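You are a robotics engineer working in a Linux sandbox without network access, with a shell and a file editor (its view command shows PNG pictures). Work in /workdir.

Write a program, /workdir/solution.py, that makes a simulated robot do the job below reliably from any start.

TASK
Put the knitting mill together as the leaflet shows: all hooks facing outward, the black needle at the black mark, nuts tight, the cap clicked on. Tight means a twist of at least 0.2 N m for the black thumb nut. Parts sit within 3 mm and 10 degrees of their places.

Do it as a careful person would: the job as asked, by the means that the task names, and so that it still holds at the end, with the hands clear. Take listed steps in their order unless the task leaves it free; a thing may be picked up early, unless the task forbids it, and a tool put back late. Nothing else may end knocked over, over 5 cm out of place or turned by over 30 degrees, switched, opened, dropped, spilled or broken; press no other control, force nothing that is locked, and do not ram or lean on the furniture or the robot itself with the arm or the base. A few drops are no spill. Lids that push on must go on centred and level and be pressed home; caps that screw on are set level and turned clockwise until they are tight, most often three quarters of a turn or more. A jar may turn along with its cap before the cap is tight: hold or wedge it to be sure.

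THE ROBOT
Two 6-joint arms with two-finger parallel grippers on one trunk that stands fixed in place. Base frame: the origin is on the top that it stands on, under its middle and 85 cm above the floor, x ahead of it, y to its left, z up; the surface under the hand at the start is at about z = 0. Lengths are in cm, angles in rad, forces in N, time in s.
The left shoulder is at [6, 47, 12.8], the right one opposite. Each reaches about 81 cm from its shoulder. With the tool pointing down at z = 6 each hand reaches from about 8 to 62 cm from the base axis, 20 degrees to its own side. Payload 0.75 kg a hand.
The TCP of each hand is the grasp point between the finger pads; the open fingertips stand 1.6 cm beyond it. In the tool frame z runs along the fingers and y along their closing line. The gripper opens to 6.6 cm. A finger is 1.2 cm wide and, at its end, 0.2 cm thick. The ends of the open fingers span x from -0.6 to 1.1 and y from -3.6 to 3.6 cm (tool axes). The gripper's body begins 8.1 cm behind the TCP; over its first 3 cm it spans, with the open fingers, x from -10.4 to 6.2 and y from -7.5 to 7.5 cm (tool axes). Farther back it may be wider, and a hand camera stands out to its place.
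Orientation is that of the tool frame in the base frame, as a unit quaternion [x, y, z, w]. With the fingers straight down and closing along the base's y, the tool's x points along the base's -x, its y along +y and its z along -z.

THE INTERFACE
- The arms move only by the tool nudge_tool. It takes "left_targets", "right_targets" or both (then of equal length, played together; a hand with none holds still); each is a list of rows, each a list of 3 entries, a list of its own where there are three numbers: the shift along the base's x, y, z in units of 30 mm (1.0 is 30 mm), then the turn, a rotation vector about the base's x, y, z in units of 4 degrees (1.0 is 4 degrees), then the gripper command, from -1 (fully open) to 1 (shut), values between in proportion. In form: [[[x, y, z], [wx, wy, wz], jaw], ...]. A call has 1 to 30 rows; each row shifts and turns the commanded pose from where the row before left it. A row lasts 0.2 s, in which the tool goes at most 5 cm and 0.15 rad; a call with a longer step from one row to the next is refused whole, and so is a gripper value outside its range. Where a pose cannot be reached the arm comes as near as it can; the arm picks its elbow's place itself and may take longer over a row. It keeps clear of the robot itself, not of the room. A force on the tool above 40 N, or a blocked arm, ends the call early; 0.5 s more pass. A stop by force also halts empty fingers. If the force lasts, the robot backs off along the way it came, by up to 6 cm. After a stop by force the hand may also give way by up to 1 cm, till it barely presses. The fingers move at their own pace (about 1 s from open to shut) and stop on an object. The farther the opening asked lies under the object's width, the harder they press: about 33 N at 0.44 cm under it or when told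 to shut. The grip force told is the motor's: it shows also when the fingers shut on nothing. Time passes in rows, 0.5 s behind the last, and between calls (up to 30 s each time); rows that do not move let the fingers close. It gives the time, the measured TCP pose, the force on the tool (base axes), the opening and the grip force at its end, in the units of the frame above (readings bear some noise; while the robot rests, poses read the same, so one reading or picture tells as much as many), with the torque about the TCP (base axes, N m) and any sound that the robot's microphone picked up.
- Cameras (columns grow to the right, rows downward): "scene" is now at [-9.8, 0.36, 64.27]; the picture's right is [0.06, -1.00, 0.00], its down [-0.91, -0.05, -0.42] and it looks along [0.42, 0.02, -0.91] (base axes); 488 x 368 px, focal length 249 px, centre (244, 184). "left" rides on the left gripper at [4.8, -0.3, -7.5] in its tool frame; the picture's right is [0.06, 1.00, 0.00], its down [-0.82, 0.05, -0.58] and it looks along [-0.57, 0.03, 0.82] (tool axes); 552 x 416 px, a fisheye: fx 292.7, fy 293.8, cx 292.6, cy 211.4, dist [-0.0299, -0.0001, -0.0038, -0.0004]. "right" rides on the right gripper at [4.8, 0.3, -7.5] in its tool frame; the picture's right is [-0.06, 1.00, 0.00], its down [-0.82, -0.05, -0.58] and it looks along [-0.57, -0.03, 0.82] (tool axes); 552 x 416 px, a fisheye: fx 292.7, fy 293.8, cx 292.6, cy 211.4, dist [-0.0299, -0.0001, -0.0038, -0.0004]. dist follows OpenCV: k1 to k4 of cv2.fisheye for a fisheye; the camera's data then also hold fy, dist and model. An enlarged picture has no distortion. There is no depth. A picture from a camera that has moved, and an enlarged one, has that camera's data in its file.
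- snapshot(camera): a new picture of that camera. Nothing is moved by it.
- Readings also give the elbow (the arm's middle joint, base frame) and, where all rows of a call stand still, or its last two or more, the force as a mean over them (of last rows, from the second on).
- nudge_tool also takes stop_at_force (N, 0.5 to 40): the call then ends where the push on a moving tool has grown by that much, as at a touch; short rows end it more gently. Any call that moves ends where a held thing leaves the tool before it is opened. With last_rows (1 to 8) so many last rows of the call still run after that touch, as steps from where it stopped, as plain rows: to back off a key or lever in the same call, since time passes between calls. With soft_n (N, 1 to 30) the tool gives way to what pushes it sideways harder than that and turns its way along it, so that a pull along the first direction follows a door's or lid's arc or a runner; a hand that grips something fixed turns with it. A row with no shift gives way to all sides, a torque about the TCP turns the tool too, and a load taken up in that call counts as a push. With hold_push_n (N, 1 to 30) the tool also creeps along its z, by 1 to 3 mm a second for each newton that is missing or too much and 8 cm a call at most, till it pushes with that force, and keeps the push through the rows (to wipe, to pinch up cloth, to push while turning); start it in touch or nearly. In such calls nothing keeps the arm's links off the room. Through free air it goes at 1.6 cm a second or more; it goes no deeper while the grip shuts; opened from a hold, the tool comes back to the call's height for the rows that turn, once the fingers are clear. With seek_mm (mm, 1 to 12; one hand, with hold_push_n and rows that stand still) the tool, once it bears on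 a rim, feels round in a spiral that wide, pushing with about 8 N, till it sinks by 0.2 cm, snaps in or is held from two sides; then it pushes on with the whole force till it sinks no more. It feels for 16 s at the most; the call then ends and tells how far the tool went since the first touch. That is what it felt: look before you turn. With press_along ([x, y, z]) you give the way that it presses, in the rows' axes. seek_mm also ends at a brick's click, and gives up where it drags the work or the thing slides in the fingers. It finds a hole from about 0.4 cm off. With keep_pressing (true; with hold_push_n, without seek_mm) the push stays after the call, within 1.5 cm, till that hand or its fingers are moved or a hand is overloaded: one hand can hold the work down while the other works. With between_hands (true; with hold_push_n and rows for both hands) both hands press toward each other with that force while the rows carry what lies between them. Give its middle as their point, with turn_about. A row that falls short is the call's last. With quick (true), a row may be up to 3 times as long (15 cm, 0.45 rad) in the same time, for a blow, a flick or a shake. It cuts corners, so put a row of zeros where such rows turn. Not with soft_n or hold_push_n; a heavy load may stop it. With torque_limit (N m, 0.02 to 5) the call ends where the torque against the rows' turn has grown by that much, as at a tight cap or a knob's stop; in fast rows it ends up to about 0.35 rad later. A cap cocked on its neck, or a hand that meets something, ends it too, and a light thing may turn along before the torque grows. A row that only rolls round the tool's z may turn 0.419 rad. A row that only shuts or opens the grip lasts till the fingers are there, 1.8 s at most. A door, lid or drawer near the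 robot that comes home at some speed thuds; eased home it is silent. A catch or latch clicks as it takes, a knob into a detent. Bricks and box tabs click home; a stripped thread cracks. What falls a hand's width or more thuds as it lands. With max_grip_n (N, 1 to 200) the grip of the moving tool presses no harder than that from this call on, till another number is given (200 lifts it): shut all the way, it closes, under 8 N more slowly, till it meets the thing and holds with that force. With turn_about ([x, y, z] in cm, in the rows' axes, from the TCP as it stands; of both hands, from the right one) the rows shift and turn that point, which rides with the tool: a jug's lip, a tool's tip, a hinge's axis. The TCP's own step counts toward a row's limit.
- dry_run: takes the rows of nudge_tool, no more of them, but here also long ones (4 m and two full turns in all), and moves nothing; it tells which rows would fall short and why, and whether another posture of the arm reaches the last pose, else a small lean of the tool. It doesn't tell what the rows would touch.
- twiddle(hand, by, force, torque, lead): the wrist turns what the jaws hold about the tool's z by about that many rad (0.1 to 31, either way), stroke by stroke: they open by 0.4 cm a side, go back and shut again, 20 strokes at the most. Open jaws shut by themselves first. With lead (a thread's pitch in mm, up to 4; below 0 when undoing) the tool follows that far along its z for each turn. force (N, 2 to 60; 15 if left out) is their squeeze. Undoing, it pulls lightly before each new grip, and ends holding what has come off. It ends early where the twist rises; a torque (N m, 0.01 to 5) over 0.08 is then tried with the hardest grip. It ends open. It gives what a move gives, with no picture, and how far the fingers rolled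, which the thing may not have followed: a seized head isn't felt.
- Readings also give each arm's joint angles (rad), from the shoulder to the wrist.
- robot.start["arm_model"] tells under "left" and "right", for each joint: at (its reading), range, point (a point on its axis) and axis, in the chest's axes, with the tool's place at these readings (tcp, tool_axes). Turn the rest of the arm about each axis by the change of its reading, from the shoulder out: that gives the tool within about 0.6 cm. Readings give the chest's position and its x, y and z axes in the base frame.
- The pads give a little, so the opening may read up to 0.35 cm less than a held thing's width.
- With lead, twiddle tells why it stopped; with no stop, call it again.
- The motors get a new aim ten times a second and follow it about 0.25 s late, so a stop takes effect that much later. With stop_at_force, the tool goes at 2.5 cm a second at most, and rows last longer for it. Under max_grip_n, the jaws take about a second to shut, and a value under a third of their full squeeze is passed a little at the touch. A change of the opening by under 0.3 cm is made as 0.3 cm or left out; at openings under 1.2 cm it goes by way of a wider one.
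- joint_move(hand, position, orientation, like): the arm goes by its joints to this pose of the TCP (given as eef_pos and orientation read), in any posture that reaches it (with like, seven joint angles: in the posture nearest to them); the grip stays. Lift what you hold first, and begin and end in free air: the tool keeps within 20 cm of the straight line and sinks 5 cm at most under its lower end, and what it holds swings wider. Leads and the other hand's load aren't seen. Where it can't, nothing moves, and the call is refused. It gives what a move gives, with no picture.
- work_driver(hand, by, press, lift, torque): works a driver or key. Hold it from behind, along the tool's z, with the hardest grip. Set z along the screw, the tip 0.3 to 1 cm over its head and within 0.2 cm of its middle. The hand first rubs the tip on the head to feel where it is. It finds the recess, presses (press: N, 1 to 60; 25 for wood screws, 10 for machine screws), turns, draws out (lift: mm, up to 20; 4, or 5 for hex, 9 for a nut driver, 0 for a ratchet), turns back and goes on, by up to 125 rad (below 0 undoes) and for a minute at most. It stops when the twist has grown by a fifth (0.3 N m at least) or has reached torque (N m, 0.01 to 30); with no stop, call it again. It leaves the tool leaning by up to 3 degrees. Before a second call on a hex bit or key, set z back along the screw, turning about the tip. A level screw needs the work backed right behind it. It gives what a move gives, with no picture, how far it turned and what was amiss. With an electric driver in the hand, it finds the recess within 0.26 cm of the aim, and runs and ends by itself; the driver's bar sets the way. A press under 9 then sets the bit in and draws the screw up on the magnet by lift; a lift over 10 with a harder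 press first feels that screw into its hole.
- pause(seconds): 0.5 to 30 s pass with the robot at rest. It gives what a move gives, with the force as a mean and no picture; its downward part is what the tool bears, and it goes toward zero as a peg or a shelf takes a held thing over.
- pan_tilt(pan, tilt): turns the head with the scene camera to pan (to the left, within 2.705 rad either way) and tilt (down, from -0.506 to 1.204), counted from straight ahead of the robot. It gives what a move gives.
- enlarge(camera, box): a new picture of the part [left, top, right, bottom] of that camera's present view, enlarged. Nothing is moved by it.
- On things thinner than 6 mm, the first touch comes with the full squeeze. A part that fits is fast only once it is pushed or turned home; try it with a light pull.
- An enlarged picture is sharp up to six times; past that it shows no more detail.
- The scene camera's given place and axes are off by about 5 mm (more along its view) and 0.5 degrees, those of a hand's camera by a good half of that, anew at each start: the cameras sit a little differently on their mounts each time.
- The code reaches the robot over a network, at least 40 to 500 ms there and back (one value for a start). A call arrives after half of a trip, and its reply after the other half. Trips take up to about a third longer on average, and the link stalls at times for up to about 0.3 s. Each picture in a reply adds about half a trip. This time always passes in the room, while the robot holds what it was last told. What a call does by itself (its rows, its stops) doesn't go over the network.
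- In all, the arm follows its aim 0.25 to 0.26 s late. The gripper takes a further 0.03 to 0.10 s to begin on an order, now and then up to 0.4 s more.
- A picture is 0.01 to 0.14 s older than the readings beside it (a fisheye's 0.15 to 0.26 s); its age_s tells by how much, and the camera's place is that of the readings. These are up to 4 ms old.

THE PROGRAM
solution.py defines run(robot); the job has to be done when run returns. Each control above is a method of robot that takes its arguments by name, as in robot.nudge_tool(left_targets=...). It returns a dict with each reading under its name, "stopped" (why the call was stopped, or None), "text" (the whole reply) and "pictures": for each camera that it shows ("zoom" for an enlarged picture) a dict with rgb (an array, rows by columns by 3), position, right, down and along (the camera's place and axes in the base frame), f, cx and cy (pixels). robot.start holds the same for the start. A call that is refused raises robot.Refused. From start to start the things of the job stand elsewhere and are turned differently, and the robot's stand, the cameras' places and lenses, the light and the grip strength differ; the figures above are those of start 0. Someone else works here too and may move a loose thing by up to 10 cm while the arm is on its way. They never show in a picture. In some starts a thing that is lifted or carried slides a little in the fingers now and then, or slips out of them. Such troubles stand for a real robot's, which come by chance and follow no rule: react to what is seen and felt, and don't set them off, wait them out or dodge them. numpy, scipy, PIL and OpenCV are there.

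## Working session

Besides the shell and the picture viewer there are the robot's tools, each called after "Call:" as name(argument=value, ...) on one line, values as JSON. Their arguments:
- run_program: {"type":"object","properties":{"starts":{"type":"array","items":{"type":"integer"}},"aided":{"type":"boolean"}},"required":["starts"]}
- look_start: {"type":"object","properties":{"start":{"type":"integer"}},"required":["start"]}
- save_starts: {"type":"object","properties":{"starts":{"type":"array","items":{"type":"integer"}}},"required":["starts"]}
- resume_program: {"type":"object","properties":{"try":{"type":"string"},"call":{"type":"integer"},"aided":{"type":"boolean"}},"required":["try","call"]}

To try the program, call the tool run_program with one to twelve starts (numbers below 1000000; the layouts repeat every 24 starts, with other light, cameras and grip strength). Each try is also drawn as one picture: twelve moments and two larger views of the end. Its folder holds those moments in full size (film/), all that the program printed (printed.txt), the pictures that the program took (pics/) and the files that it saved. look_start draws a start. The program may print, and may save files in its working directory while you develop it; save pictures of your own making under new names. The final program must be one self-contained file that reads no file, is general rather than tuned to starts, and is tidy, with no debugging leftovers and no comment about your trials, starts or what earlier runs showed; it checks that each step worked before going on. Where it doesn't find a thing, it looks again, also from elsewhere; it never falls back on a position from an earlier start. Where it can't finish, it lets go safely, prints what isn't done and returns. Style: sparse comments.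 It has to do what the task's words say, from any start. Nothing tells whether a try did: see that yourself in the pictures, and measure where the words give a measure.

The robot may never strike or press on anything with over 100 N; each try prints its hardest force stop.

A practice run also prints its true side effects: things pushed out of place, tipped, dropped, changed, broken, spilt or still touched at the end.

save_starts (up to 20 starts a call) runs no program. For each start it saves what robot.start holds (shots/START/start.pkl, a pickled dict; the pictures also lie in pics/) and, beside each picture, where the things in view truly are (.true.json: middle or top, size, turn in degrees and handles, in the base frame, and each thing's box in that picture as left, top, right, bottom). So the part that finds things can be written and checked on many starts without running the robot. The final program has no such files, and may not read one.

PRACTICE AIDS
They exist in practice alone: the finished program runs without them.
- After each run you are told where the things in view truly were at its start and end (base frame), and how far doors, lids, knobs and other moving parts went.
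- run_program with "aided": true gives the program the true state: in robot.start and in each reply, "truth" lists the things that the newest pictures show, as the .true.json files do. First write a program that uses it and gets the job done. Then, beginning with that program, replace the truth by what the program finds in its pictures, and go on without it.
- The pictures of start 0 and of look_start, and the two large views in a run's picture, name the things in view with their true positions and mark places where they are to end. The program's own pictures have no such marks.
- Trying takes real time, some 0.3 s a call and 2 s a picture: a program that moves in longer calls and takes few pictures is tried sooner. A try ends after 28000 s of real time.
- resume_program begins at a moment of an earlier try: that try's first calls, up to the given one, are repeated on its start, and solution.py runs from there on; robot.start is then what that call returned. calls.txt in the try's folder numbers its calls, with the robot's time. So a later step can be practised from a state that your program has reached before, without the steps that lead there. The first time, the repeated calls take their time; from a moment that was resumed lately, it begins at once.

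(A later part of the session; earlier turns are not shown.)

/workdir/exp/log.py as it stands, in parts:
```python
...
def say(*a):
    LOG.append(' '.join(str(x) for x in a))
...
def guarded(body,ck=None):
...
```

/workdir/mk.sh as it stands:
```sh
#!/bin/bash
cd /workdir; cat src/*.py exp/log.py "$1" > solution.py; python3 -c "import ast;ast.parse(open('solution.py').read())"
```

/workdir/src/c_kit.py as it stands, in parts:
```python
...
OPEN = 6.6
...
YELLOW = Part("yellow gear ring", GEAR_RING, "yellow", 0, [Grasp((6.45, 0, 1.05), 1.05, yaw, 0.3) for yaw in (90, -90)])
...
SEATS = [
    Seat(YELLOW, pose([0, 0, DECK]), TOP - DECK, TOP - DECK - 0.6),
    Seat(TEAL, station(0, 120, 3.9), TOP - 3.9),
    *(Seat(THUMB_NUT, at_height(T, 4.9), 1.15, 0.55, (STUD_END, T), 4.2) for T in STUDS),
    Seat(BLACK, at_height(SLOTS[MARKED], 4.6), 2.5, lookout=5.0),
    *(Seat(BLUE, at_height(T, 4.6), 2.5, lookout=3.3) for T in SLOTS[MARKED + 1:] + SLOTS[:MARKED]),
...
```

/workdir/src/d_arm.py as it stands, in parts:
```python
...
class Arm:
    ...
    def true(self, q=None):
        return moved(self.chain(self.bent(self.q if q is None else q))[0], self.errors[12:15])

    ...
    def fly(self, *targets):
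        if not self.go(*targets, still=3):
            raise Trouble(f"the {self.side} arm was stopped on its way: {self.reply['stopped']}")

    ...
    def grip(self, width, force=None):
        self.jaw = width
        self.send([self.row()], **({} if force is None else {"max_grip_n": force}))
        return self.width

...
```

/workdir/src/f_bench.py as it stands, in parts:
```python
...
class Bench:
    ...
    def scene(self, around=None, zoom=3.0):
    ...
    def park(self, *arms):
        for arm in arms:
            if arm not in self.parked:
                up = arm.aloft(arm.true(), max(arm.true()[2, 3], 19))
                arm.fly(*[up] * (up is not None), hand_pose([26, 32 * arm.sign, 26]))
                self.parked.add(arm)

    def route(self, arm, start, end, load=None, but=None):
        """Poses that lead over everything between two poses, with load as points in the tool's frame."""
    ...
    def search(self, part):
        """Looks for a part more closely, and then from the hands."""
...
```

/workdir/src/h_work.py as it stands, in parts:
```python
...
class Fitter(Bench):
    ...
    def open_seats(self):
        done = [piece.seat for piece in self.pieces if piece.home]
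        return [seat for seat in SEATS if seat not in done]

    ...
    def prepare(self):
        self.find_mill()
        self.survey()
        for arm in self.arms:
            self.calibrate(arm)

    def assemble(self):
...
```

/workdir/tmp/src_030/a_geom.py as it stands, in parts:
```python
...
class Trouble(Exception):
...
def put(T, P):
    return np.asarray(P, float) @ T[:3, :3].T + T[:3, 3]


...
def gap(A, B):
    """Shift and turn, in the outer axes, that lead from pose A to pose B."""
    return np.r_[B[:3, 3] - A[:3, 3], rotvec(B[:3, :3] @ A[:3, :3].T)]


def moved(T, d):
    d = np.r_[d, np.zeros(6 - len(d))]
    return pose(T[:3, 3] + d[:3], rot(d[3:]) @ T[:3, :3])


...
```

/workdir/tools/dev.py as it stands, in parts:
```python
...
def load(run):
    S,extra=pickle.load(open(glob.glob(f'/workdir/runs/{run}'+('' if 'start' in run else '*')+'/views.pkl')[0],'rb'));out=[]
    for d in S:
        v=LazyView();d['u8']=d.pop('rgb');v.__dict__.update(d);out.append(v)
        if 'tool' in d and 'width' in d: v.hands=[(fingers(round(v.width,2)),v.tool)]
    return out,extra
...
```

```bash
cd /workdir; for d in runs/035_start*; do echo "--- $d"; awk '/^== 1 /{f=1} f' $d/log.txt | grep -E '^==|bias|lower|wiggle|check|!!|inspect|rival|width|DONE|Error|meets' | cut -c1-130 | awk '/^== skew/{s=1} /^== 18/{s=1} !(s&&/lower/)' | uniq -c | cut -c5-; done
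```

```text
--- runs/035_start11
  1 == 1 teal clamp ring right cost 0.61 t 143.8 call 72  yaw/lean [(129, 0), (119, 0)]
  1   inspect 0.89 0.64 0.96 [-2.5  0.5  0.5  0.   0.8 -0. ]
  1   width 2.59 [ 0.2 -0.3 -0.4  0.1  0.1 -0.2]
  1   in hand 0.75 0.56 [-0.  -0.1 -0.8  0.1  0.3  0.2] slid 0.76 [-0.1 -0.1 -0.9  0.1  0.3  0.2] width 2.59
  1   bias 2
  1    lower 2.95 [ 1.   0.9 29.4  0.1 -0.1 -0.2] [-0.1, 1.7, 4.8] []
  1    lower 1.85 [-0.1  1.  20.1  0.3 -0.   0.1] [-0.3, 1.7, 4.7] []
  1    lower 0.75 [ 0.1  1.5  9.1  0.7 -0.1 -0.1] [1.0, 3.7, 5.2] []
  1    lower 0.00 [ 0.2  1.5  1.3  0.6 -0.1 -0.1] [0.1, 2.0, 3.1] []
  1    lower -0.30 [-0.3  1.2  0.1  0.5 -0.1 -0. ] [-1.3, 0.3, 5.4] []
  1   check 0.73 0.36 0.90 [-0.5  0.4 -0.9 -0.5  0.3  0.1]
  1 == skew 2.0 0.9 5 ('left', np.float64(7.129024772478939), [(-132, 31), (-30, 30)])
  1   inspect 0.94 0.97 0.90 [-0.8 -0.4  0.3 -1.   1.2  0. ]
  1   width 1.89 [ 0.  -0.   0.3  0.   0.  -0.3]
  1   in hand 0.22 0.04 [-0.1  0.9  0.2  0.1 -0.2  0.5] slid 0.22 [ 0.6  0.2  2.5 -0.4 -0.5 -0.2] width 1.89
  1   inspect 0.94 0.76 0.90 [ -0.2  -0.8   0.1   0.1  -0.1 -30.8]
  1 == skew 3.2 0.45 4 ('left', np.float64(6.484576493724234), [(-75, 30), (-75, 30)])
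  1   inspect 0.95 0.97 0.92 [ -0.3  -1.2   0.4  -0.   -0.1 -30.8]
  1 == skew 3.2 0.45 3 ('left', np.float64(6.6041462310656005), [(-106, 30), (-75, 30)])
  1   inspect 0.95 0.98 0.91 [-0.2 -0.4 -0.   0.1  0.   0. ]
  1   width 3.44 [ 0.4  1.4 -0.5  0.3 -0.1 -0.1]
  1   in hand 0.92 0.94 [-0.1 -0.5 -0.4  0.   0.   0.4] slid 0.92 [-0.1 -0.5 -0.4  0.   0.   0.4] width 3.44
  1   inspect 0.92 0.77 0.87 [-0.4  0.  -0.1  0.2  0.2  0.5]
  1 == skew 2.0 0.45 2 ('left', np.float64(6.2694173796711326), [(-15, 30), (-60, 30)])
  1   inspect 0.95 0.98 0.93 [ 0.   0.7  0.1  0.  -0.1  0.4]
  1   width 1.89 [-0.1  0.3  0.2 -0.1  0.1 -0. ]
  1   in hand 0.31 0.03 [ 0.2  1.7  0.4 -0.6 -0.1 -0.8] slid 0.38 [  5.3  -1.4  -3.1 -10.  -24.2  -5.2] width 1.89
  1   inspect 0.95 0.76 0.92 [ -1.2  -1.    0.2   0.1  -0.  -14. ]
  1 == 18 orange row counter left cost 0.34 t 322.9 call 172  yaw/lean [(-45, 0), (-91, 0)]
  1   inspect 0.93 0.83 0.88 [ -1.6  -1.   -0.4  -1.4  -0.7 -14.2]
  1   width 1.89 [ 0.4  0.6 -0.7  0.   0.  -0. ]
  1   in hand 0.80 0.51 [ 0.7  0.5 -0.1  0.5 -3.   0.4] slid 0.80 [ 0.7  0.5 -0.1  0.5 -3.1  0.5] width 1.89
  1   check 0.76 0.60 0.95 [-0.5 -0.9  0.2 -5.6 -0.6 -0.2]
  1 DONE 0 t 365.4 calls 209
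--- runs/035_start19
  1 == 1 teal clamp ring right cost 0.57 t 133.3 call 71  yaw/lean [(130, 0), (120, 0)]
  1   inspect 0.91 0.66 0.97 [-0.1  1.5  0.9  0.2  0.5 -0.1]
  1   width 2.62 [ 0.1  0.3  0.4  0.1 -0.1  0. ]
  1   in hand 0.53 0.22 [-0.5  1.  -2.1 -0.2 -1.1 -0.7] slid 0.76 [ 0.4  0.  -5.8 -0.1 -3.8 -0. ] width 2.58
  1   bias 1
  1    lower 2.95 [-1.7 -0.7 28.5 -0.1  0.3 -0. ] [1.4, 1.4, 4.4] []
  1    lower 1.85 [-0.2 -1.3 18.5 -0.1  0.2  0.1] [0.2, 2.1, 4.1] []
  1    lower 0.75 [ 0.4 -1.   8.3 -0.   0.1  0. ] [2.6, 3.1, 5.5] []
  1    lower 0.00 [ 0.2 -0.5  0.4  0.   0.1 -0.1] [1.7, 3.4, 4.8] []
  1    lower -0.30 [ 0.2 -0.1 -1.2  0.1  0.2 -0. ] [2.4, 2.6, 4.8] []
  1   check 0.80 0.46 0.92 [-1.2  1.2 -0.8 -0.1  0.4  0.1]
  1 == skew 2.0 0.9 2 ('left', np.float64(6.950096665132506), [(-116, 31), (-15, 30)])
  1   inspect 0.95 0.98 0.93 [ 0.2 -0.  -0.1 -1.3  0.7  0.3]
  1   width 1.9 [ 0.4  0.5 -1.6 -0.  -0.2 -0.1]
  1   in hand 0.20 0.03 [-0.5 -0.3  0.3  0.  -0.2 -0.2] slid 0.22 [-1.9 -0.3  2.6  0.3 -0.4  0.2] width 1.9
  1   inspect 0.94 0.88 0.91 [-2.8  0.8  0.8  0.1  0.5 30.3]
  1 == skew 3.2 0.45 4 ('left', np.float64(6.568738222256766), [(30, 30), (-15, 30)])
  1   inspect 0.96 0.99 0.93 [-2.5  0.7  1.2 -0.4 -0.2 30.3]
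  1 == skew 3.2 0.45 4 ('left', np.float64(6.486106145866891), [(-90, 30), (-75, 30)])
  1   inspect 0.96 0.98 0.93 [-0.4  0.3 -0.5  0.4  0.2  0.1]
  1   width 3.43 [-0.  -0.3  0.2 -0.1 -0.3 -0. ]
  1   in hand 0.93 0.96 [-0.2 -0.4 -0.3  0.  -0.2  0.2] slid 0.93 [-0.3  0.4 -0.2  2.4  0.2  0.2] width 3.43
  1   inspect 0.92 0.84 0.86 [-1.1  0.9  0.6  0.5  0.4  1. ]
  1 == skew 2.0 0.45 4 ('left', np.float64(6.24513598705906), [(-15, 30), (-60, 30)])
  1   inspect 0.96 0.99 0.93 [-0.4  0.7  0.8 -0.  -0.   0.8]
  1   width 1.9 [-1.3  0.4 -0.7 -0.   0.  -0.1]
  1   in hand 0.32 0.02 [ 0.1 -0.3 -0.1  0.   0.  -0. ] slid 0.33 [ 0.8  0.7  4.4 -0.4 -0.3 -0.4] width 1.9
  1   inspect 0.94 0.75 0.91 [  0.1   0.    0.4  -0.1   0.1 -15.6]
  1 == 18 orange row counter left cost 0.31 t 301.6 call 173  yaw/lean [(-45, 0), (-90, 0)]
  1   inspect 0.86 0.67 0.85 [  1.    0.4   0.    0.4  -2.1 -15.7]
  1   width 1.9 [ 0.1  0.2 -0.2  0.1 -0.1 -0.2]
  1   in hand 0.85 0.57 [ 0.4  0.2 -0.1 -0.5 -1.9  0.4] slid 0.85 [ 0.4  0.2 -0.1 -0.5 -1.9  0.4] width 1.9
  1   check 0.79 0.60 0.96 [-0.2 -1.   0.7 -4.6 -0.5 -0.2]
  1 DONE 0 t 337.1 calls 207
--- runs/035_start28
  1 == 1 teal clamp ring right cost 0.54 t 134.7 call 72  yaw/lean [(130, 1), (120, 0)]
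  1   inspect 0.79 0.50 0.92 [-0.8  2.4  1.   0.7  0.7  0.1]
  1   width 2.62 [-1.2 -0.2 -0.7 -0.2 -0.2  0.1]
  1   in hand 0.71 0.49 [-0.1  0.6 -0.7  0.   0.3 -0.4] slid 0.70 [-0.2  0.7 -0.9 -0.   0.4 -0.5] width 2.62
  1   bias 1
  1    lower 2.95 [ 0.3 -0.4 24.9 -0.6  0.3 -0.5] [-3.4, -7.6, 0.3] []
  1    lower 1.85 [-0.2  0.1 16.6 -0.4 -0.   0.4] [1.0, 1.2, 5.4] []
  1    lower 0.75 [ 0.1  0.2  7.  -0.5  0.3  0.1] [-0.4, 0.6, 7.7] []
  1    lower 0.00 [ 0.5  0.6  7.2  0.4 -0.2 -0. ] [1.7, 1.4, 20.7] []
  1   wiggle 0 0
  1    lower 0.37 [ 0.8  2.8  7.4  0.2 -0.1 -0.3] [3.6, 6.7, 0.9] []
  1    lower 0.00 [ 1.   2.8  0.2  0.1  0.1 -0.2] [0.5, 2.3, 5.4] []
  1    lower -0.30 [ 0.9  2.1 -1.   0.   0.1 -0.3] [3.7, 8.6, -0.5] []
  1   check 0.67 0.24 0.90 [-0.3  0.6  0.2 -0.4  0.2 -0.1]
  1 == skew 2.0 0.9 2 None
  1 == skew 3.2 0.45 3 ('left', np.float64(6.29650772767223), [(-100, 31), (-30, 30)])
  1   inspect 0.96 0.96 0.94 [ 0.   1.  -0.9 -1.1  0.6 -0.3]
  1   width 3.47 [-0.5  0.5 -0.7 -0.2  0.1 -0.2]
  1   in hand 0.75 0.41 [-2.  -1.4  0.9  1.1  7.  13.2] slid 0.75 [-2.  -1.5  1.1  0.7  6.9 13.3] width 3.1
  1   inspect 0.96 0.85 0.93 [-3.1 -0.7  0.4  0.2  0.5  2.2]
  1 == skew 2.0 0.45 4 ('left', np.float64(6.399364713250511), [(-120, 30), (-30, 30)])
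  1   rival 0.96 against 0.63
  1   inspect 0.96 0.98 0.94 [-3.4 -0.8  0.3 -0.1  0.   2.1]
  1   width 1.91 [-1.3  0.6 -2.6  0.4  0.2 -0.1]
  1   in hand 0.33 0.04 [-0.4 -0.5  0.3  0.1  0.1  0.2] slid 0.65 [ 0.3  2.4  2.1  7.6 -4.8 13.2] width 1.91
  1   inspect 0.96 0.84 0.96 [-3.9  0.   0.1  0.5  0.8  2.3]
  1 == 18 orange row counter left cost 0.29 t 268.9 call 153  yaw/lean [(-45, 0), (-90, 0)]
  1   inspect 0.95 0.85 0.93 [-3.8 -0.1  0.4 -1.2 -1.3  2.4]
  1   width 1.91 [-0.   0.4 -0.7  0.1  0.3 -0.3]
  1   in hand 0.79 0.48 [ 0.3  0.2 -0.9  0.1 -1.7  0.3] slid 0.79 [ 0.3  0.2 -1.  -0.  -1.7  0.2] width 1.91
  1   check 0.83 0.65 0.96 [ 0.1 -1.1  0.6 -4.4  0.8 -0.3]
  1 DONE 0 t 309.5 calls 191
--- runs/035_start9
  1 == 1 teal clamp ring right cost 0.63 t 140.5 call 69  yaw/lean [(130, 1), (120, 0)]
  1   inspect 0.87 0.62 0.94 [-0.9  1.3  0.8  0.2  0.7  0. ]
  1   width 2.61 [-0.5  0.1 -0.2  0.  -0.   0. ]
  1   in hand 0.80 0.58 [ 0.3  0.5 -0.3  0.1 -0.  -0.3] slid 0.81 [ 0.2  0.5 -0.3  0.1 -0.  -0.3] width 2.61
  1   bias 0
  1    lower 2.95 [-0.8 -0.5 29.8 -0.1  0.3  0.2] [-5.6, -13.8, -2.0] []
  1    lower 1.85 [-0.6 -0.4 19.6  0.3  0.1  0.1] [0.6, -1.4, 3.3] []
  1    lower 0.75 [-0.2  0.2  9.1  0.4 -0.1  0. ] [2.2, 1.8, 9.3] []
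  1    lower 0.00 [-0.1  0.3  9.   0.5 -0.1  0.1] [1.5, 1.2, 20.4] []
  1   wiggle 0 0
  1    lower 0.55 [ 0.7  1.1  9.   0.2  0.1 -0.2] [0.7, 2.7, 3.6] []
  1    lower 0.00 [ 0.4  1.2  2.7  0.1  0.1 -0.2] [1.1, 2.2, 3.6] []
  1    lower -0.30 [-0.4  1.  -0.4  0.2  0.2  0.1] [1.6, 2.4, 5.0] []
  1   check 0.75 0.35 0.95 [-1.   0.1 -0.4 -0.1 -0.4  0.1]
  1 == skew 2.0 0.9 3 ('left', np.float64(6.960318138692004), [(-89, 30), (-60, 30)])
  1   inspect 0.95 0.92 0.93 [ 1.5  1.7  0.1 -0.3  0.1 -0.2]
  1   width 1.89 [ 0.6  0.3 -1.  -0.1  0.1  0.2]
  1   in hand 0.23 0.03 [ 0.2 -0.7  0.2  0.5 -0.2  0.6] slid 0.23 [ 2.1  0.4  1.9  2.9 -4.4  0.4] width 1.89
  1   inspect 0.87 0.68 0.86 [-0.6  1.7  0.   0.  -0.  30.2]
  1 == skew 3.2 0.45 2 ('left', np.float64(6.409144859069279), [(-15, 30), (-60, 30)])
  1   rival 0.94 against 0.78
  1   inspect 0.94 0.95 0.92 [-0.7  2.1 -0.1 -0.1  0.1 30.2]
  1 == skew 3.2 0.45 2 ('left', np.float64(6.52116169285933), [(15, 30), (-60, 30)])
  1   inspect 0.95 0.93 0.92 [-0.1  0.1  0.1  0.1  0.2 -0.1]
  1   width 3.48 [-0.4 -0.  -0.2  0.   0.1  0.2]
  1   in hand 0.91 0.85 [-0.1 -0.3 -0.5 -0.3 -0.2 -0.4] slid 0.91 [-0.1 -0.3 -0.5 -0.3 -0.2 -0.4] width 3.48
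  1   inspect 0.86 0.65 0.85 [-0.1 -0.7 -0.2  0.2  0.3 -0.2]
  1 == skew 2.0 0.45 2 ('left', np.float64(6.39297176852757), [(30, 30), (-60, 30)])
  1   inspect 0.95 0.93 0.92 [-0.1 -0.2 -0.2  0.3 -0.  -0.3]
  1   width 1.89 [ 0.5  0.7 -0.9  0.   0.3  0.1]
  1   in hand 0.31 0.04 [-0.5  1.1 -0.7 -0.6 -0.6 -0.7] slid 0.56 [ -0.6  -1.8  -0.6  -8.3  -5.2 -11.8] width 1.89
  1   inspect 0.81 0.57 0.86 [ 1.2  3.1 -1.   2.6 -1.9 -3.6]
  1 == 18 orange row counter left cost 0.30 t 327.3 call 173  yaw/lean [(-45, 0), (-90, 0)]
  1   inspect 0.95 0.81 0.91 [ 0.6  2.1 -0.  -1.1 -0.9 -3.7]
  1   width 1.89 [-0.7  0.6  0.4 -0.2 -0.1  0.1]
  1   in hand 0.73 0.39 [ 0.2  0.2 -1.   0.2 -1.5 -0. ] slid 0.73 [ 0.2  0.1 -1.   0.1 -1.5 -0.1] width 1.89
  1   check 0.73 0.56 0.96 [ 1.1 -0.6  0.6 -4.8 -0.5  0.1]
  1 DONE 0 t 368.2 calls 207
```

```bash
cd /workdir; for f in runs/0{2[0-9],30}_start*/log.txt; do awk -v f=$(basename $(dirname $f)) '/^==/{c=$2" "$3" "$4; n++} /slipped/{print f, "carry", n, c, "t", $(NF-5)}' $f; done; echo; python3 - <<'E'
import glob,re
import numpy as np
for f in sorted(glob.glob('/workdir/runs/02[3-9]_start*/log.txt')+glob.glob('/workdir/runs/030_start*/log.txt')):
    n=0;out=[]
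    for l in open(f):
        if l.startswith('=='): cur=l.split()[1];n+=1
        m=re.search(r'in hand (\S+) \S+ \[.*?\] slid (\S+) \[(.*?)\]',l)
        if m and float(m[2])>float(m[1])+0.08: out.append('slid@%s'%cur)
        m=re.search(r'inspect (\S+) \S+ \S+ \[(.*?)\]',l)
        if m:
            d=[float(x) for x in m[2].split()]
            if np.hypot(*d[:2])>15 or float(m[1])<.4: out.append('moved@%s'%cur)
    print(f.split('/')[-2],n,*out)
E
```

```text
023_start2 5
024_start0 0
024_start10 0
024_start12 0
024_start14 0
024_start19 0
024_start2 0
025_start0 21
025_start10 24
025_start14 22 moved@1
025_start2 20 moved@19
026_start2 2 slid@19 slid@19
027_start1 23 moved@19
027_start3 21
027_start4 22
027_start5 20
027_start6 23 moved@18 moved@18
027_start7 23 slid@17 slid@17 slid@17 slid@17 slid@17
027_start8 23 moved@3 moved@18
027_start9 21
028_start15 0
028_start4 0
028_start7 0
029_start4 5 slid@17 slid@17
029_start7 4 moved@16
030_start11 7 moved@1 slid@1
030_start12 20
030_start13 21
030_start15 21
030_start16 24 moved@19 moved@19
030_start17 21
030_start18 21
030_start19 21
030_start28 23
030_start31 22 slid@4
```

```bash
cd /workdir; grep -H '^!!' runs/0{2[3-9],30}_start*/log.txt | sed -E 's#runs/##; s#/log.txt##; s/ \[\[.*//' | cut -c1-110 | uniq | grep -v '030_start28\|030_start11'; awk '/^== 0 /{n++} n==1' runs/030_start13/log.txt | cut -c1-150 | head -30
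```

```text
024_start0:!! no grip is found for the yellow gear ring t 107.9 call 49
024_start0:!! no grip is found for the yellow gear ring t 107.9 call 61
024_start0:!! no grip is found for the yellow gear ring t 107.9 call 73
024_start0:!! no grip is found for the yellow gear ring t 107.9 call 85
024_start0:!! no grip is found for the yellow gear ring t 107.9 call 97
024_start10:!! no grip is found for the yellow gear ring t 101.6 call 48
024_start10:!! no grip is found for the yellow gear ring t 101.6 call 59
024_start10:!! no grip is found for the yellow gear ring t 101.6 call 70
024_start10:!! no grip is found for the yellow gear ring t 101.6 call 81
024_start10:!! no grip is found for the yellow gear ring t 101.6 call 92
024_start12:!! no grip is found for the yellow gear ring t 113.6 call 49
024_start12:!! no grip is found for the yellow gear ring t 113.6 call 62
024_start12:!! no grip is found for the yellow gear ring t 113.6 call 74
024_start12:!! no grip is found for the yellow gear ring t 113.6 call 86
024_start12:!! no grip is found for the yellow gear ring t 113.6 call 98
024_start14:!! no grip is found for the yellow gear ring t 105.4 call 49
024_start14:!! no grip is found for the yellow gear ring t 105.4 call 61
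024_start14:!! no grip is found for the yellow gear ring t 105.4 call 73
024_start14:!! no grip is found for the yellow gear ring t 105.4 call 85
024_start14:!! no grip is found for the yellow gear ring t 105.4 call 97
024_start19:!! no grip is found for the yellow gear ring t 100.9 call 50
024_start19:!! no grip is found for the yellow gear ring t 100.9 call 63
024_start19:!! no grip is found for the yellow gear ring t 100.9 call 76
024_start19:!! no grip is found for the yellow gear ring t 100.9 call 89
024_start19:!! no grip is found for the yellow gear ring t 100.9 call 102
024_start2:!! no grip is found for the yellow gear ring t 100.0 call 49
024_start2:!! no grip is found for the yellow gear ring t 100.0 call 61
024_start2:!! no grip is found for the yellow gear ring t 100.0 call 73
024_start2:!! no grip is found for the yellow gear ring t 100.0 call 85
024_start2:!! no grip is found for the yellow gear ring t 100.0 call 97
025_start10:!! no grip is found for the green yarn guide t 1102.8 call 662
025_start10:!! no grip is found for the green yarn guide t 1185.2 call 676
025_start14:!! the teal clamp ring is not where it was t 150.0 call 73
025_start2:!! the green yarn guide is not where it was t 1088.1 call 668
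025_start2:!! no grip is found for the green yarn guide t 1097.0 call 679
025_start2:!! no grip is found for the green yarn guide t 1097.0 call 686
025_start2:!! no grip is found for the green yarn guide t 1097.0 call 693
025_start2:!! no grip is found for the green yarn guide t 1097.0 call 700
027_start1:!! the green yarn guide is not where it was t 1102.8 call 702
027_start4:!! the cap does not click on t 1113.8 call 693
027_start4:!! the cap does not click on t 1222.7 call 762
027_start4:!! the cap does not click on t 1334.0 call 833
027_start4:!! the cap does not click on t 1445.7 call 904
027_start4:!! the cap does not click on t 1554.8 call 973
027_start6:!! the orange row counter is not where it was t 1382.1 call 704
027_start6:!! the orange row counter is not where it was t 1439.2 call 754
027_start7:!! the left arm was stopped on its way: stopped in row 9 (left hand): the held thing left the tool;
027_start7:!! the right hand cannot reach [17.6 -8.5  9.9] t 1263.3 call 764
027_start7:!! the right hand cannot reach [17.9 -8.2  9.9] t 1320.3 call 800
027_start7:!! the right hand cannot reach [17.9 -8.5 10. ] t 1402.7 call 857
027_start7:!! the right hand cannot reach [18.  -8.2  9.9] t 1486.3 call 915
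027_start7:!! the right hand cannot reach [17.9 -8.1 10. ] t 1549.0 call 955
027_start8:!! the black thumb nut is not where it was t 348.5 call 199
027_start8:!! the orange row counter is not where it was t 1126.3 call 729
027_start9:!! the nut is not on its stud t 343.8 call 185
029_start4:!! the red cap is not on its seat t 219.2 call 119
029_start7:!! the white crank wheel is not where it was t 113.7 call 52
030_start13:!! the left arm was stopped on its way: stopped in row 5 (left hand): the held thing left the tool
030_start16:!! the green yarn guide is not where it was t 1121.9 call 679
030_start16:!! the green yarn guide is not where it was t 1146.1 call 691
030_start17:!! the nut is not on its stud t 372.6 call 196
030_start19:!! the nut is not on its stud t 297.8 call 161
== 0 yellow gear ring left cost 0.27 t 116.5 call 48  yaw/lean [(-30, 1), (-10, 0)]
   [25 yellow gear ring]
  inspect 0.80 0.49 0.95 [ 3.6  1.4 -0.   0.3  0.3 -0. ]
    sink 0.9 [[0.4, -0.7, 9.4]] [-0.2 -0.2  0.2]
    sink 0.0 [[0.0, -0.0, -0.7]] [-0.2 -0.1  0. ]
  at grasp [ 0.3 -0.3 -0.  -0.3  0.3 -0. ]
  width 1.02 [ 0.4 -0.1 -0.5 -0.3  0.3 -0.1]
!! the left arm was stopped on its way: stopped in row 5 (left hand): the held thing left the tool; the commanded pose is now the measured one t 132.1
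# ck seat 0 call 56
   [26 scene]
   [27 scene]
  track 0.66 [ 0.  -0.  -0.   0.  -0.   0.1]
   [28 scene]
   [29 scene]
  rack 0.45 [10.74 23.  ] uuauuu
   [30 scene]
  rack 0.49 [ 11.09 -23.38] uuuuuu
   [31 scene]
  spot yellow gear ring 0.84 [21.36 33.01  1.67]
   [32 scene]
  spot teal clamp ring 0.93 [ 24.76 -24.19   1.31]
   [33 scene]
  spot white crank wheel 0.77 [10.54 -2.95  4.17]
   [34 scene]
  spot red cap 0.92 [10.9  -9.62  1.38]
   [35 scene]
  spot green yarn guide 0.96 [35.69 24.44  0.98]
   [36 scene]
  spot black thumb nut 0.83 [10.59  8.99  1.78]
  spot black thumb nut 0.76 [10.6   3.81  1.88]
```

```bash
cd /workdir; cat > exp/drop.py <<'E'
TRAVEL=Fitter.travel
def dropping(self,arm,end,load=None,but=None):
    if load is not None and self.plan is not None and DROPS.get(self.plan.piece.part.name):
        s=DROPS[self.plan.piece.part.name].pop(0)
        self.park(*(o for o in self.arms if o is not arm));self.parked.discard(arm)
        a,b,_=self.route(arm,arm.true(),end,load,but)
        T=moved(a,gap(a,b)*s);arm.fly(a,T);say('== DROP',s,put(T@self.held,self.plan.piece.part.middle))
        arm.grip(min(OPEN,arm.width+0.6));arm.grip(0)
        raise Trouble('dropped')
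    return TRAVEL(self,arm,end,load,but)
Fitter.travel=dropping
Fitter.open_seats=lambda self:[s for s in WANT if s not in [p.seat for p in self.pieces if p.home]]
def body(B,robot):
    setup(int(abs(robot.start['left_eef_pos'][0])*100))
    B.prepare()
    B.assemble()
    say('DONE',len(B.open_seats()),'t',robot.t,'calls',robot.n)
    B.scene();B.scene(B.mill[:3,3]+4*Z,4)
run=guarded(body)
E
cat > exp/e33.py <<'E'
WANT=SEATS[:1];DROPS={}
def setup(k): DROPS[YELLOW.name]=[(0.2,0.35,0.5,0.65,0.8)[k%5]]
E
cat exp/drop.py >> exp/e33.py; ./mk.sh exp/e33.py; python3 - <<'E'
import pickle
for n in range(20):
    s=pickle.load(open(f'/workdir/shots/{n}/start.pkl','rb'));print(n,int(abs(s['left_eef_pos'][0])*100)%5,end=' | ')
E
cat src/e_find.py
```

```text
0 4 | 1 0 | 2 2 | 3 2 | 4 1 | 5 2 | 6 4 | 7 4 | 8 1 | 9 0 | 10 3 | 11 0 | 12 1 | 13 4 | 14 0 | 15 1 | 16 2 | 17 2 | 18 2 | 19 1 | # ---------------------------------------------------------------- finding things

def blobs(mask, least):
    labels, count = ndimage.label(mask)
    found = [np.argwhere(labels[s] == i + 1)[:, ::-1] + (s[1].start, s[0].start)
             for i, s in enumerate(ndimage.find_objects(labels))]
    return sorted((b for b in found if len(b) >= least), key=len, reverse=True)


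def circle(P):
    fit = np.linalg.lstsq(np.c_[2 * P[:, :2], np.ones(len(P))], (P[:, :2] ** 2).sum(1), rcond=None)[0]
    return fit[:2], float(np.sqrt(abs(fit[2] + fit[:2] @ fit[:2])))


def spot_drum(view, yaw):
    """The mill's pose from the slots in a view, turned by less than 15 degrees from yaw."""
    light = cv2.GaussianBlur(view.rgb.min(2), (0, 0), 0.7)
    top = SLOTS[0][2, 3]
    best = []
    for level in np.percentile(light, 98.5) * np.array([0.85, 0.75, 0.65]):
        white = (light > level) & (likeness("white", view.rgb) > 0.2)
        for ring in blobs(white, 400)[:5]:
            mask = np.zeros_like(white)
            mask[ring[:, 1], ring[:, 0]] = True
            spots = []
            for b in blobs(ndimage.binary_fill_holes(mask) & ~mask, 6):
                size = np.ptp(view.on_plane(b, top), axis=0).max()
                if 0.3 < size < 1.4 and light[b[:, 1], b[:, 0]].mean() < 0.8 * level:
                    spots.append(b.mean(0))
            while len(spots) > max(5, len(best)):
                P = view.on_plane(np.array(spots), top)
                middle, radius = circle(P)
                off = abs(np.linalg.norm(P[:, :2] - middle, axis=1) - radius)
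                if off.max() < 0.25 and 4 < radius < 5.7:
                    best = spots
                    break
                spots.pop(off.argmax())
    if not best:
        return None
    P = view.on_plane(np.array(best), top)
    middle = circle(P)[0]
    angles = np.arctan2(*(P[:, :2] - middle).T[::-1]) - yaw
    twist = np.angle(np.exp(12j * angles).sum()) / 12
    slots = np.array([SLOTS[k % 12][:3, 3] for k in np.round((angles - twist) / (30 * DEG)).astype(int)])
    guess = pose([*middle, 0], rot(Z * (yaw + twist)))
    prior = np.linalg.cholesky(spread(2, 5)).T * 0.3
    d = least_squares(lambda d: np.r_[(view.project(put(moved(guess, d), slots)) - best).ravel(), prior @ d],
                      np.zeros(6), loss="soft_l1", f_scale=0.3).x
    return moved(guess, d)


class Patch:
    """A square of a view, thinned out, on which poses of a part are tried."""

    def __init__(self, view, part, middle, others):
        half = 1.25 * part.radius * view.scale(middle)
        steps = np.linspace(-half, half, 64)
        uv = (view.project(middle) + np.stack(np.meshgrid(steps, steps), -1)).reshape(-1, 2)
        self.view, self.part, self.uv = view, part, uv[view.shows(uv, 0)]
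        self.eye, self.rays = view.T[:3, 3], view.rays(self.uv)
        self.behind, known = cast(view.hands + list(others), self.eye, self.rays)
        x, y = self.uv.round().astype(int).T
        self.open = {colour: np.where(known == "hole", "black", known) != colour for colour in part.colours}
        self.seen = {colour: view.mask(colour)[y, x] * self.open[colour] for colour in part.colours}

    def drawn(self, T):
        depth, colours = cast([(self.part.shape, T)], self.eye, self.rays)
        return {c: (colours == c) & (depth < self.behind) & self.open[c] for c in self.seen}

    def overlap(self, T):
        drawn = self.drawn(T)
        shared = sum(self.seen[c] @ drawn[c] for c in drawn)
        return shared / (sum(self.seen[c].sum() + drawn[c].sum() for c in drawn) - shared + 1)

    def cover(self, T):
        drawn = self.drawn(T)
        return sum(self.seen[c] @ drawn[c] for c in drawn) / (sum(d.sum() for d in drawn.values()) + 1)

    def centred(self, T, uv):
        drawn = self.drawn(T)[self.part.colours[0]]
        if not drawn.any():
            return T
        z = put(T, self.part.middle)[2]
        return moved(T, self.view.on_plane(uv, z) - self.view.on_plane(self.uv[drawn].mean(0), z))


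def candidates(view, part, others, least=0.2):
    """Rough poses, the likeliest first, from blobs of the part's colour and size within the work area."""
    found, places, mask = [], [], view.mask(part.colours[0])
    for blob in blobs(ndimage.binary_closing(mask > 0.5, iterations=2), 5)[:40] + blobs(mask > 0.7, 8)[:20]:
        blob = blob[::len(blob) // 600 + 1]
        depth, known = cast(view.hands + others, view.T[:3, 3], view.rays(blob))
        under = np.maximum(view.T[2, 3] + view.rays(blob)[:, 2] * depth, BOARD)
        new = np.where(known == "hole", "black", known) != part.colours[0]
        if new.sum() < 4:
            continue
        blob, floor = blob[new], np.percentile(under[new], 30)
        P = view.on_plane(blob, floor + 1)
        (x, y), radius = cv2.minEnclosingCircle(P[:, :2].astype(np.float32))
        if (not (0.3 < radius / part.radius < 1.7 and -8 < x < 55 and abs(y) < 55)
                or any(np.hypot(x - u, y - v) < 0.7 * r for u, v, r in places)):
            continue
        places.append((x, y, radius))
        patch, uv, tried = Patch(view, part, np.array([x, y, floor + 1]), others), blob.mean(0), []
        for way, rest in enumerate(part.rests):
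            for yaw in np.arange(0, part.yaws(rest) or 1, 12):
                T = spin(yaw * DEG) @ raised(rest, floor - BOARD)
                T = moved(T, view.on_plane(uv, put(T, part.middle)[2]) - put(T, part.middle))
                T = patch.centred(patch.centred(T, uv), uv)
                tried.append((patch.overlap(T), (way, yaw // 90), T))
        tried.sort(key=lambda t: -t[0])
        rivals = [T for i, (score, kind, T) in enumerate(tried)
                  if i < 3 or (score > 0.8 * tried[0][0] and all(t[1] != kind for t in tried[:i]))]
        found.append((tried[0][0], rivals))
    return [poses for score, poses in sorted(found, key=lambda f: -f[0]) if score > least]


def best_fit(views, part, starts, prior, others, guess=None):
    """The fit, from any of the starts, that agrees best with the edges and colours; it gets a score."""
    middle = put(starts[0], part.middle)
    patch = Patch(views[0], part, middle, others)
    reach = np.clip(0.25 * views[0].scale(middle), 4, 12)
    fits = [Fit(views, part.shape, T if guess is None else guess, prior, others,
                (1.5 * reach, reach, 0.5 * reach + 1, 2.5, 2), T) for T in starts]
    for fit in fits:
        fit.score, fit.cover = 0.6 * patch.overlap(fit.T) + 0.4 * min(1, fit.share / 0.75), patch.cover(fit.T)
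    return max(fits, key=lambda fit: fit.score)


GRID = np.arange(-55, 55, 0.25)


def from_above(view, z):
    """Points of a level plane and their colours."""
    ground = np.stack(np.meshgrid(GRID, GRID, [z], indexing="ij"), -1)[:, :, 0]
    return ground, view.sample(view.project(ground))


def spot_board(view, mill):
    """The grey board that the mill stands on."""
    ground, rgb = from_above(view, BOARD)
    ground = ground[::2, ::2]
    grey = (rgb[..., 0] < 1.15 * rgb[..., 2])[::2, ::2] & (likeness("teal", rgb[::2, ::2]) < 0.5)
    eye = view.T[:3, 3]
    hidden = np.isfinite(cast([(MILL, mill)], eye, unit(ground.reshape(-1, 3) - eye))[0]).reshape(grey.shape)
    labels = ndimage.label(ndimage.binary_opening(grey & ~ndimage.binary_dilation(hidden), iterations=2))[0]
    near = labels[ndimage.binary_dilation(hidden, iterations=5)]
    P = put(inv(mill), ground[np.isin(labels, near[near > 0]) | (hidden & (near.max() == 0))])
    low, high = np.percentile(P, (0.2, 99.8), axis=0) + [[-0.6], [0.6]]
    return [Solid(box((low[0], high[0]), (low[1], high[1]), (0, BOARD)), "board", step=0.3, traced=False)]


def spot_holders(view, board, mill):
    """Rough poses of the wooden racks on the board, and of the wooden block with its dark hole."""
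    ground, rgb = from_above(view, BOARD + 2)
    wood, light = likeness("wood", rgb), rgb.max(2)
    local = put(inv(mill), ground)
    free = (board[0].inset(local) > 1) & (MILL[1].inset(local) < -1)
    best, turn = np.zeros(wood.shape), np.zeros(wood.shape)
    u, v = np.meshgrid(*[np.arange(-42, 43) * 0.25] * 2, indexing="ij")
    for angle in np.arange(-90, 90, 3) * DEG:
        across, along = u * np.cos(angle) + v * np.sin(angle), v * np.cos(angle) - u * np.sin(angle)
        kernels = ((abs(across - at) < half) & (abs(along) < 10.4) for at, half in ((0, 1.2), (-2.6, 0.6), (2.6, 0.6)))
        bar, left, right = (cv2.filter2D(wood, -1, k / k.sum()) for k in kernels)
        score = (bar - np.maximum(left, right)) * free
        turn[score > best] = angle
        best = np.maximum(best, score)
    racks = []
    while best.max() > 0.3 and len(racks) < 3:
        at = np.unravel_index(best.argmax(), best.shape)
        racks.append(pose(ground[at] - 2 * Z, rot(Z * turn[at])))
        free &= (abs(put(inv(racks[-1]), ground))[..., :2] > [4, 19]).any(-1)
        best *= free
    rim = np.pad(np.zeros((7, 7)), 1, constant_values=1 / 32)
    score = free * cv2.filter2D(wood, -1, rim) * (1 - cv2.blur(light, (3, 3)) / cv2.filter2D(light + 0.01, -1, rim))
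    return racks, pose(ground.reshape(-1, 3)[score.argmax()] - 2 * Z, mill[:3, :3]) if score.max() > 0.2 else None


def read_rack(view, guess):
    """A rack's exact pose with the needles that stand in it."""

    def shanks(T, heights):
        points = box((-0.2, 0.2), (-0.1, 0.1), heights)
        rgb = np.array([view.sample(view.project(put(T, points + Y * at))[None]).mean((0, 1))
                        for y in RACK_HOLES for at in (y, y - 1.8 * np.sign(y))])
        red, _, blue = (rgb[::2] / np.median(rgb[rgb[:, 0] >= np.median(rgb[:, 0])], axis=0)).T
        return np.maximum(blue - red, 1 - red), blue

    def needles(T):
        away = spin(np.pi * (T[0, 0] > 0))
        return [(BLUE if blue > 0.75 else BLACK, T @ pose([0, y, 0]) @ away)
                for y, contrast, blue in zip(RACK_HOLES, *shanks(T, (3.8, 4.2, 4.6))) if contrast > 0.3]

    rack = max((guess @ pose([x, y, 0]) for x in (0, -0.3, 0.3) for y in np.arange(-1.8, 1.8, 0.1)),
               key=lambda T: shanks(T, (2.0, 2.3))[0].sum())
    shape = RACK + [Solid(put(inv(rack) @ T, box((-0.4, 0.4), (-0.3, 0.3), (2, 5))), part.colours[0], step=0.08)
                    for part, T in needles(rack)]
    fit = Fit([view], shape, rack, spread([0.5, 0.5, 0.03], [0.1, 0.1, 2]), reaches=(7, 4, 2.5, 2))
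    return fit, needles(fit.T)
```

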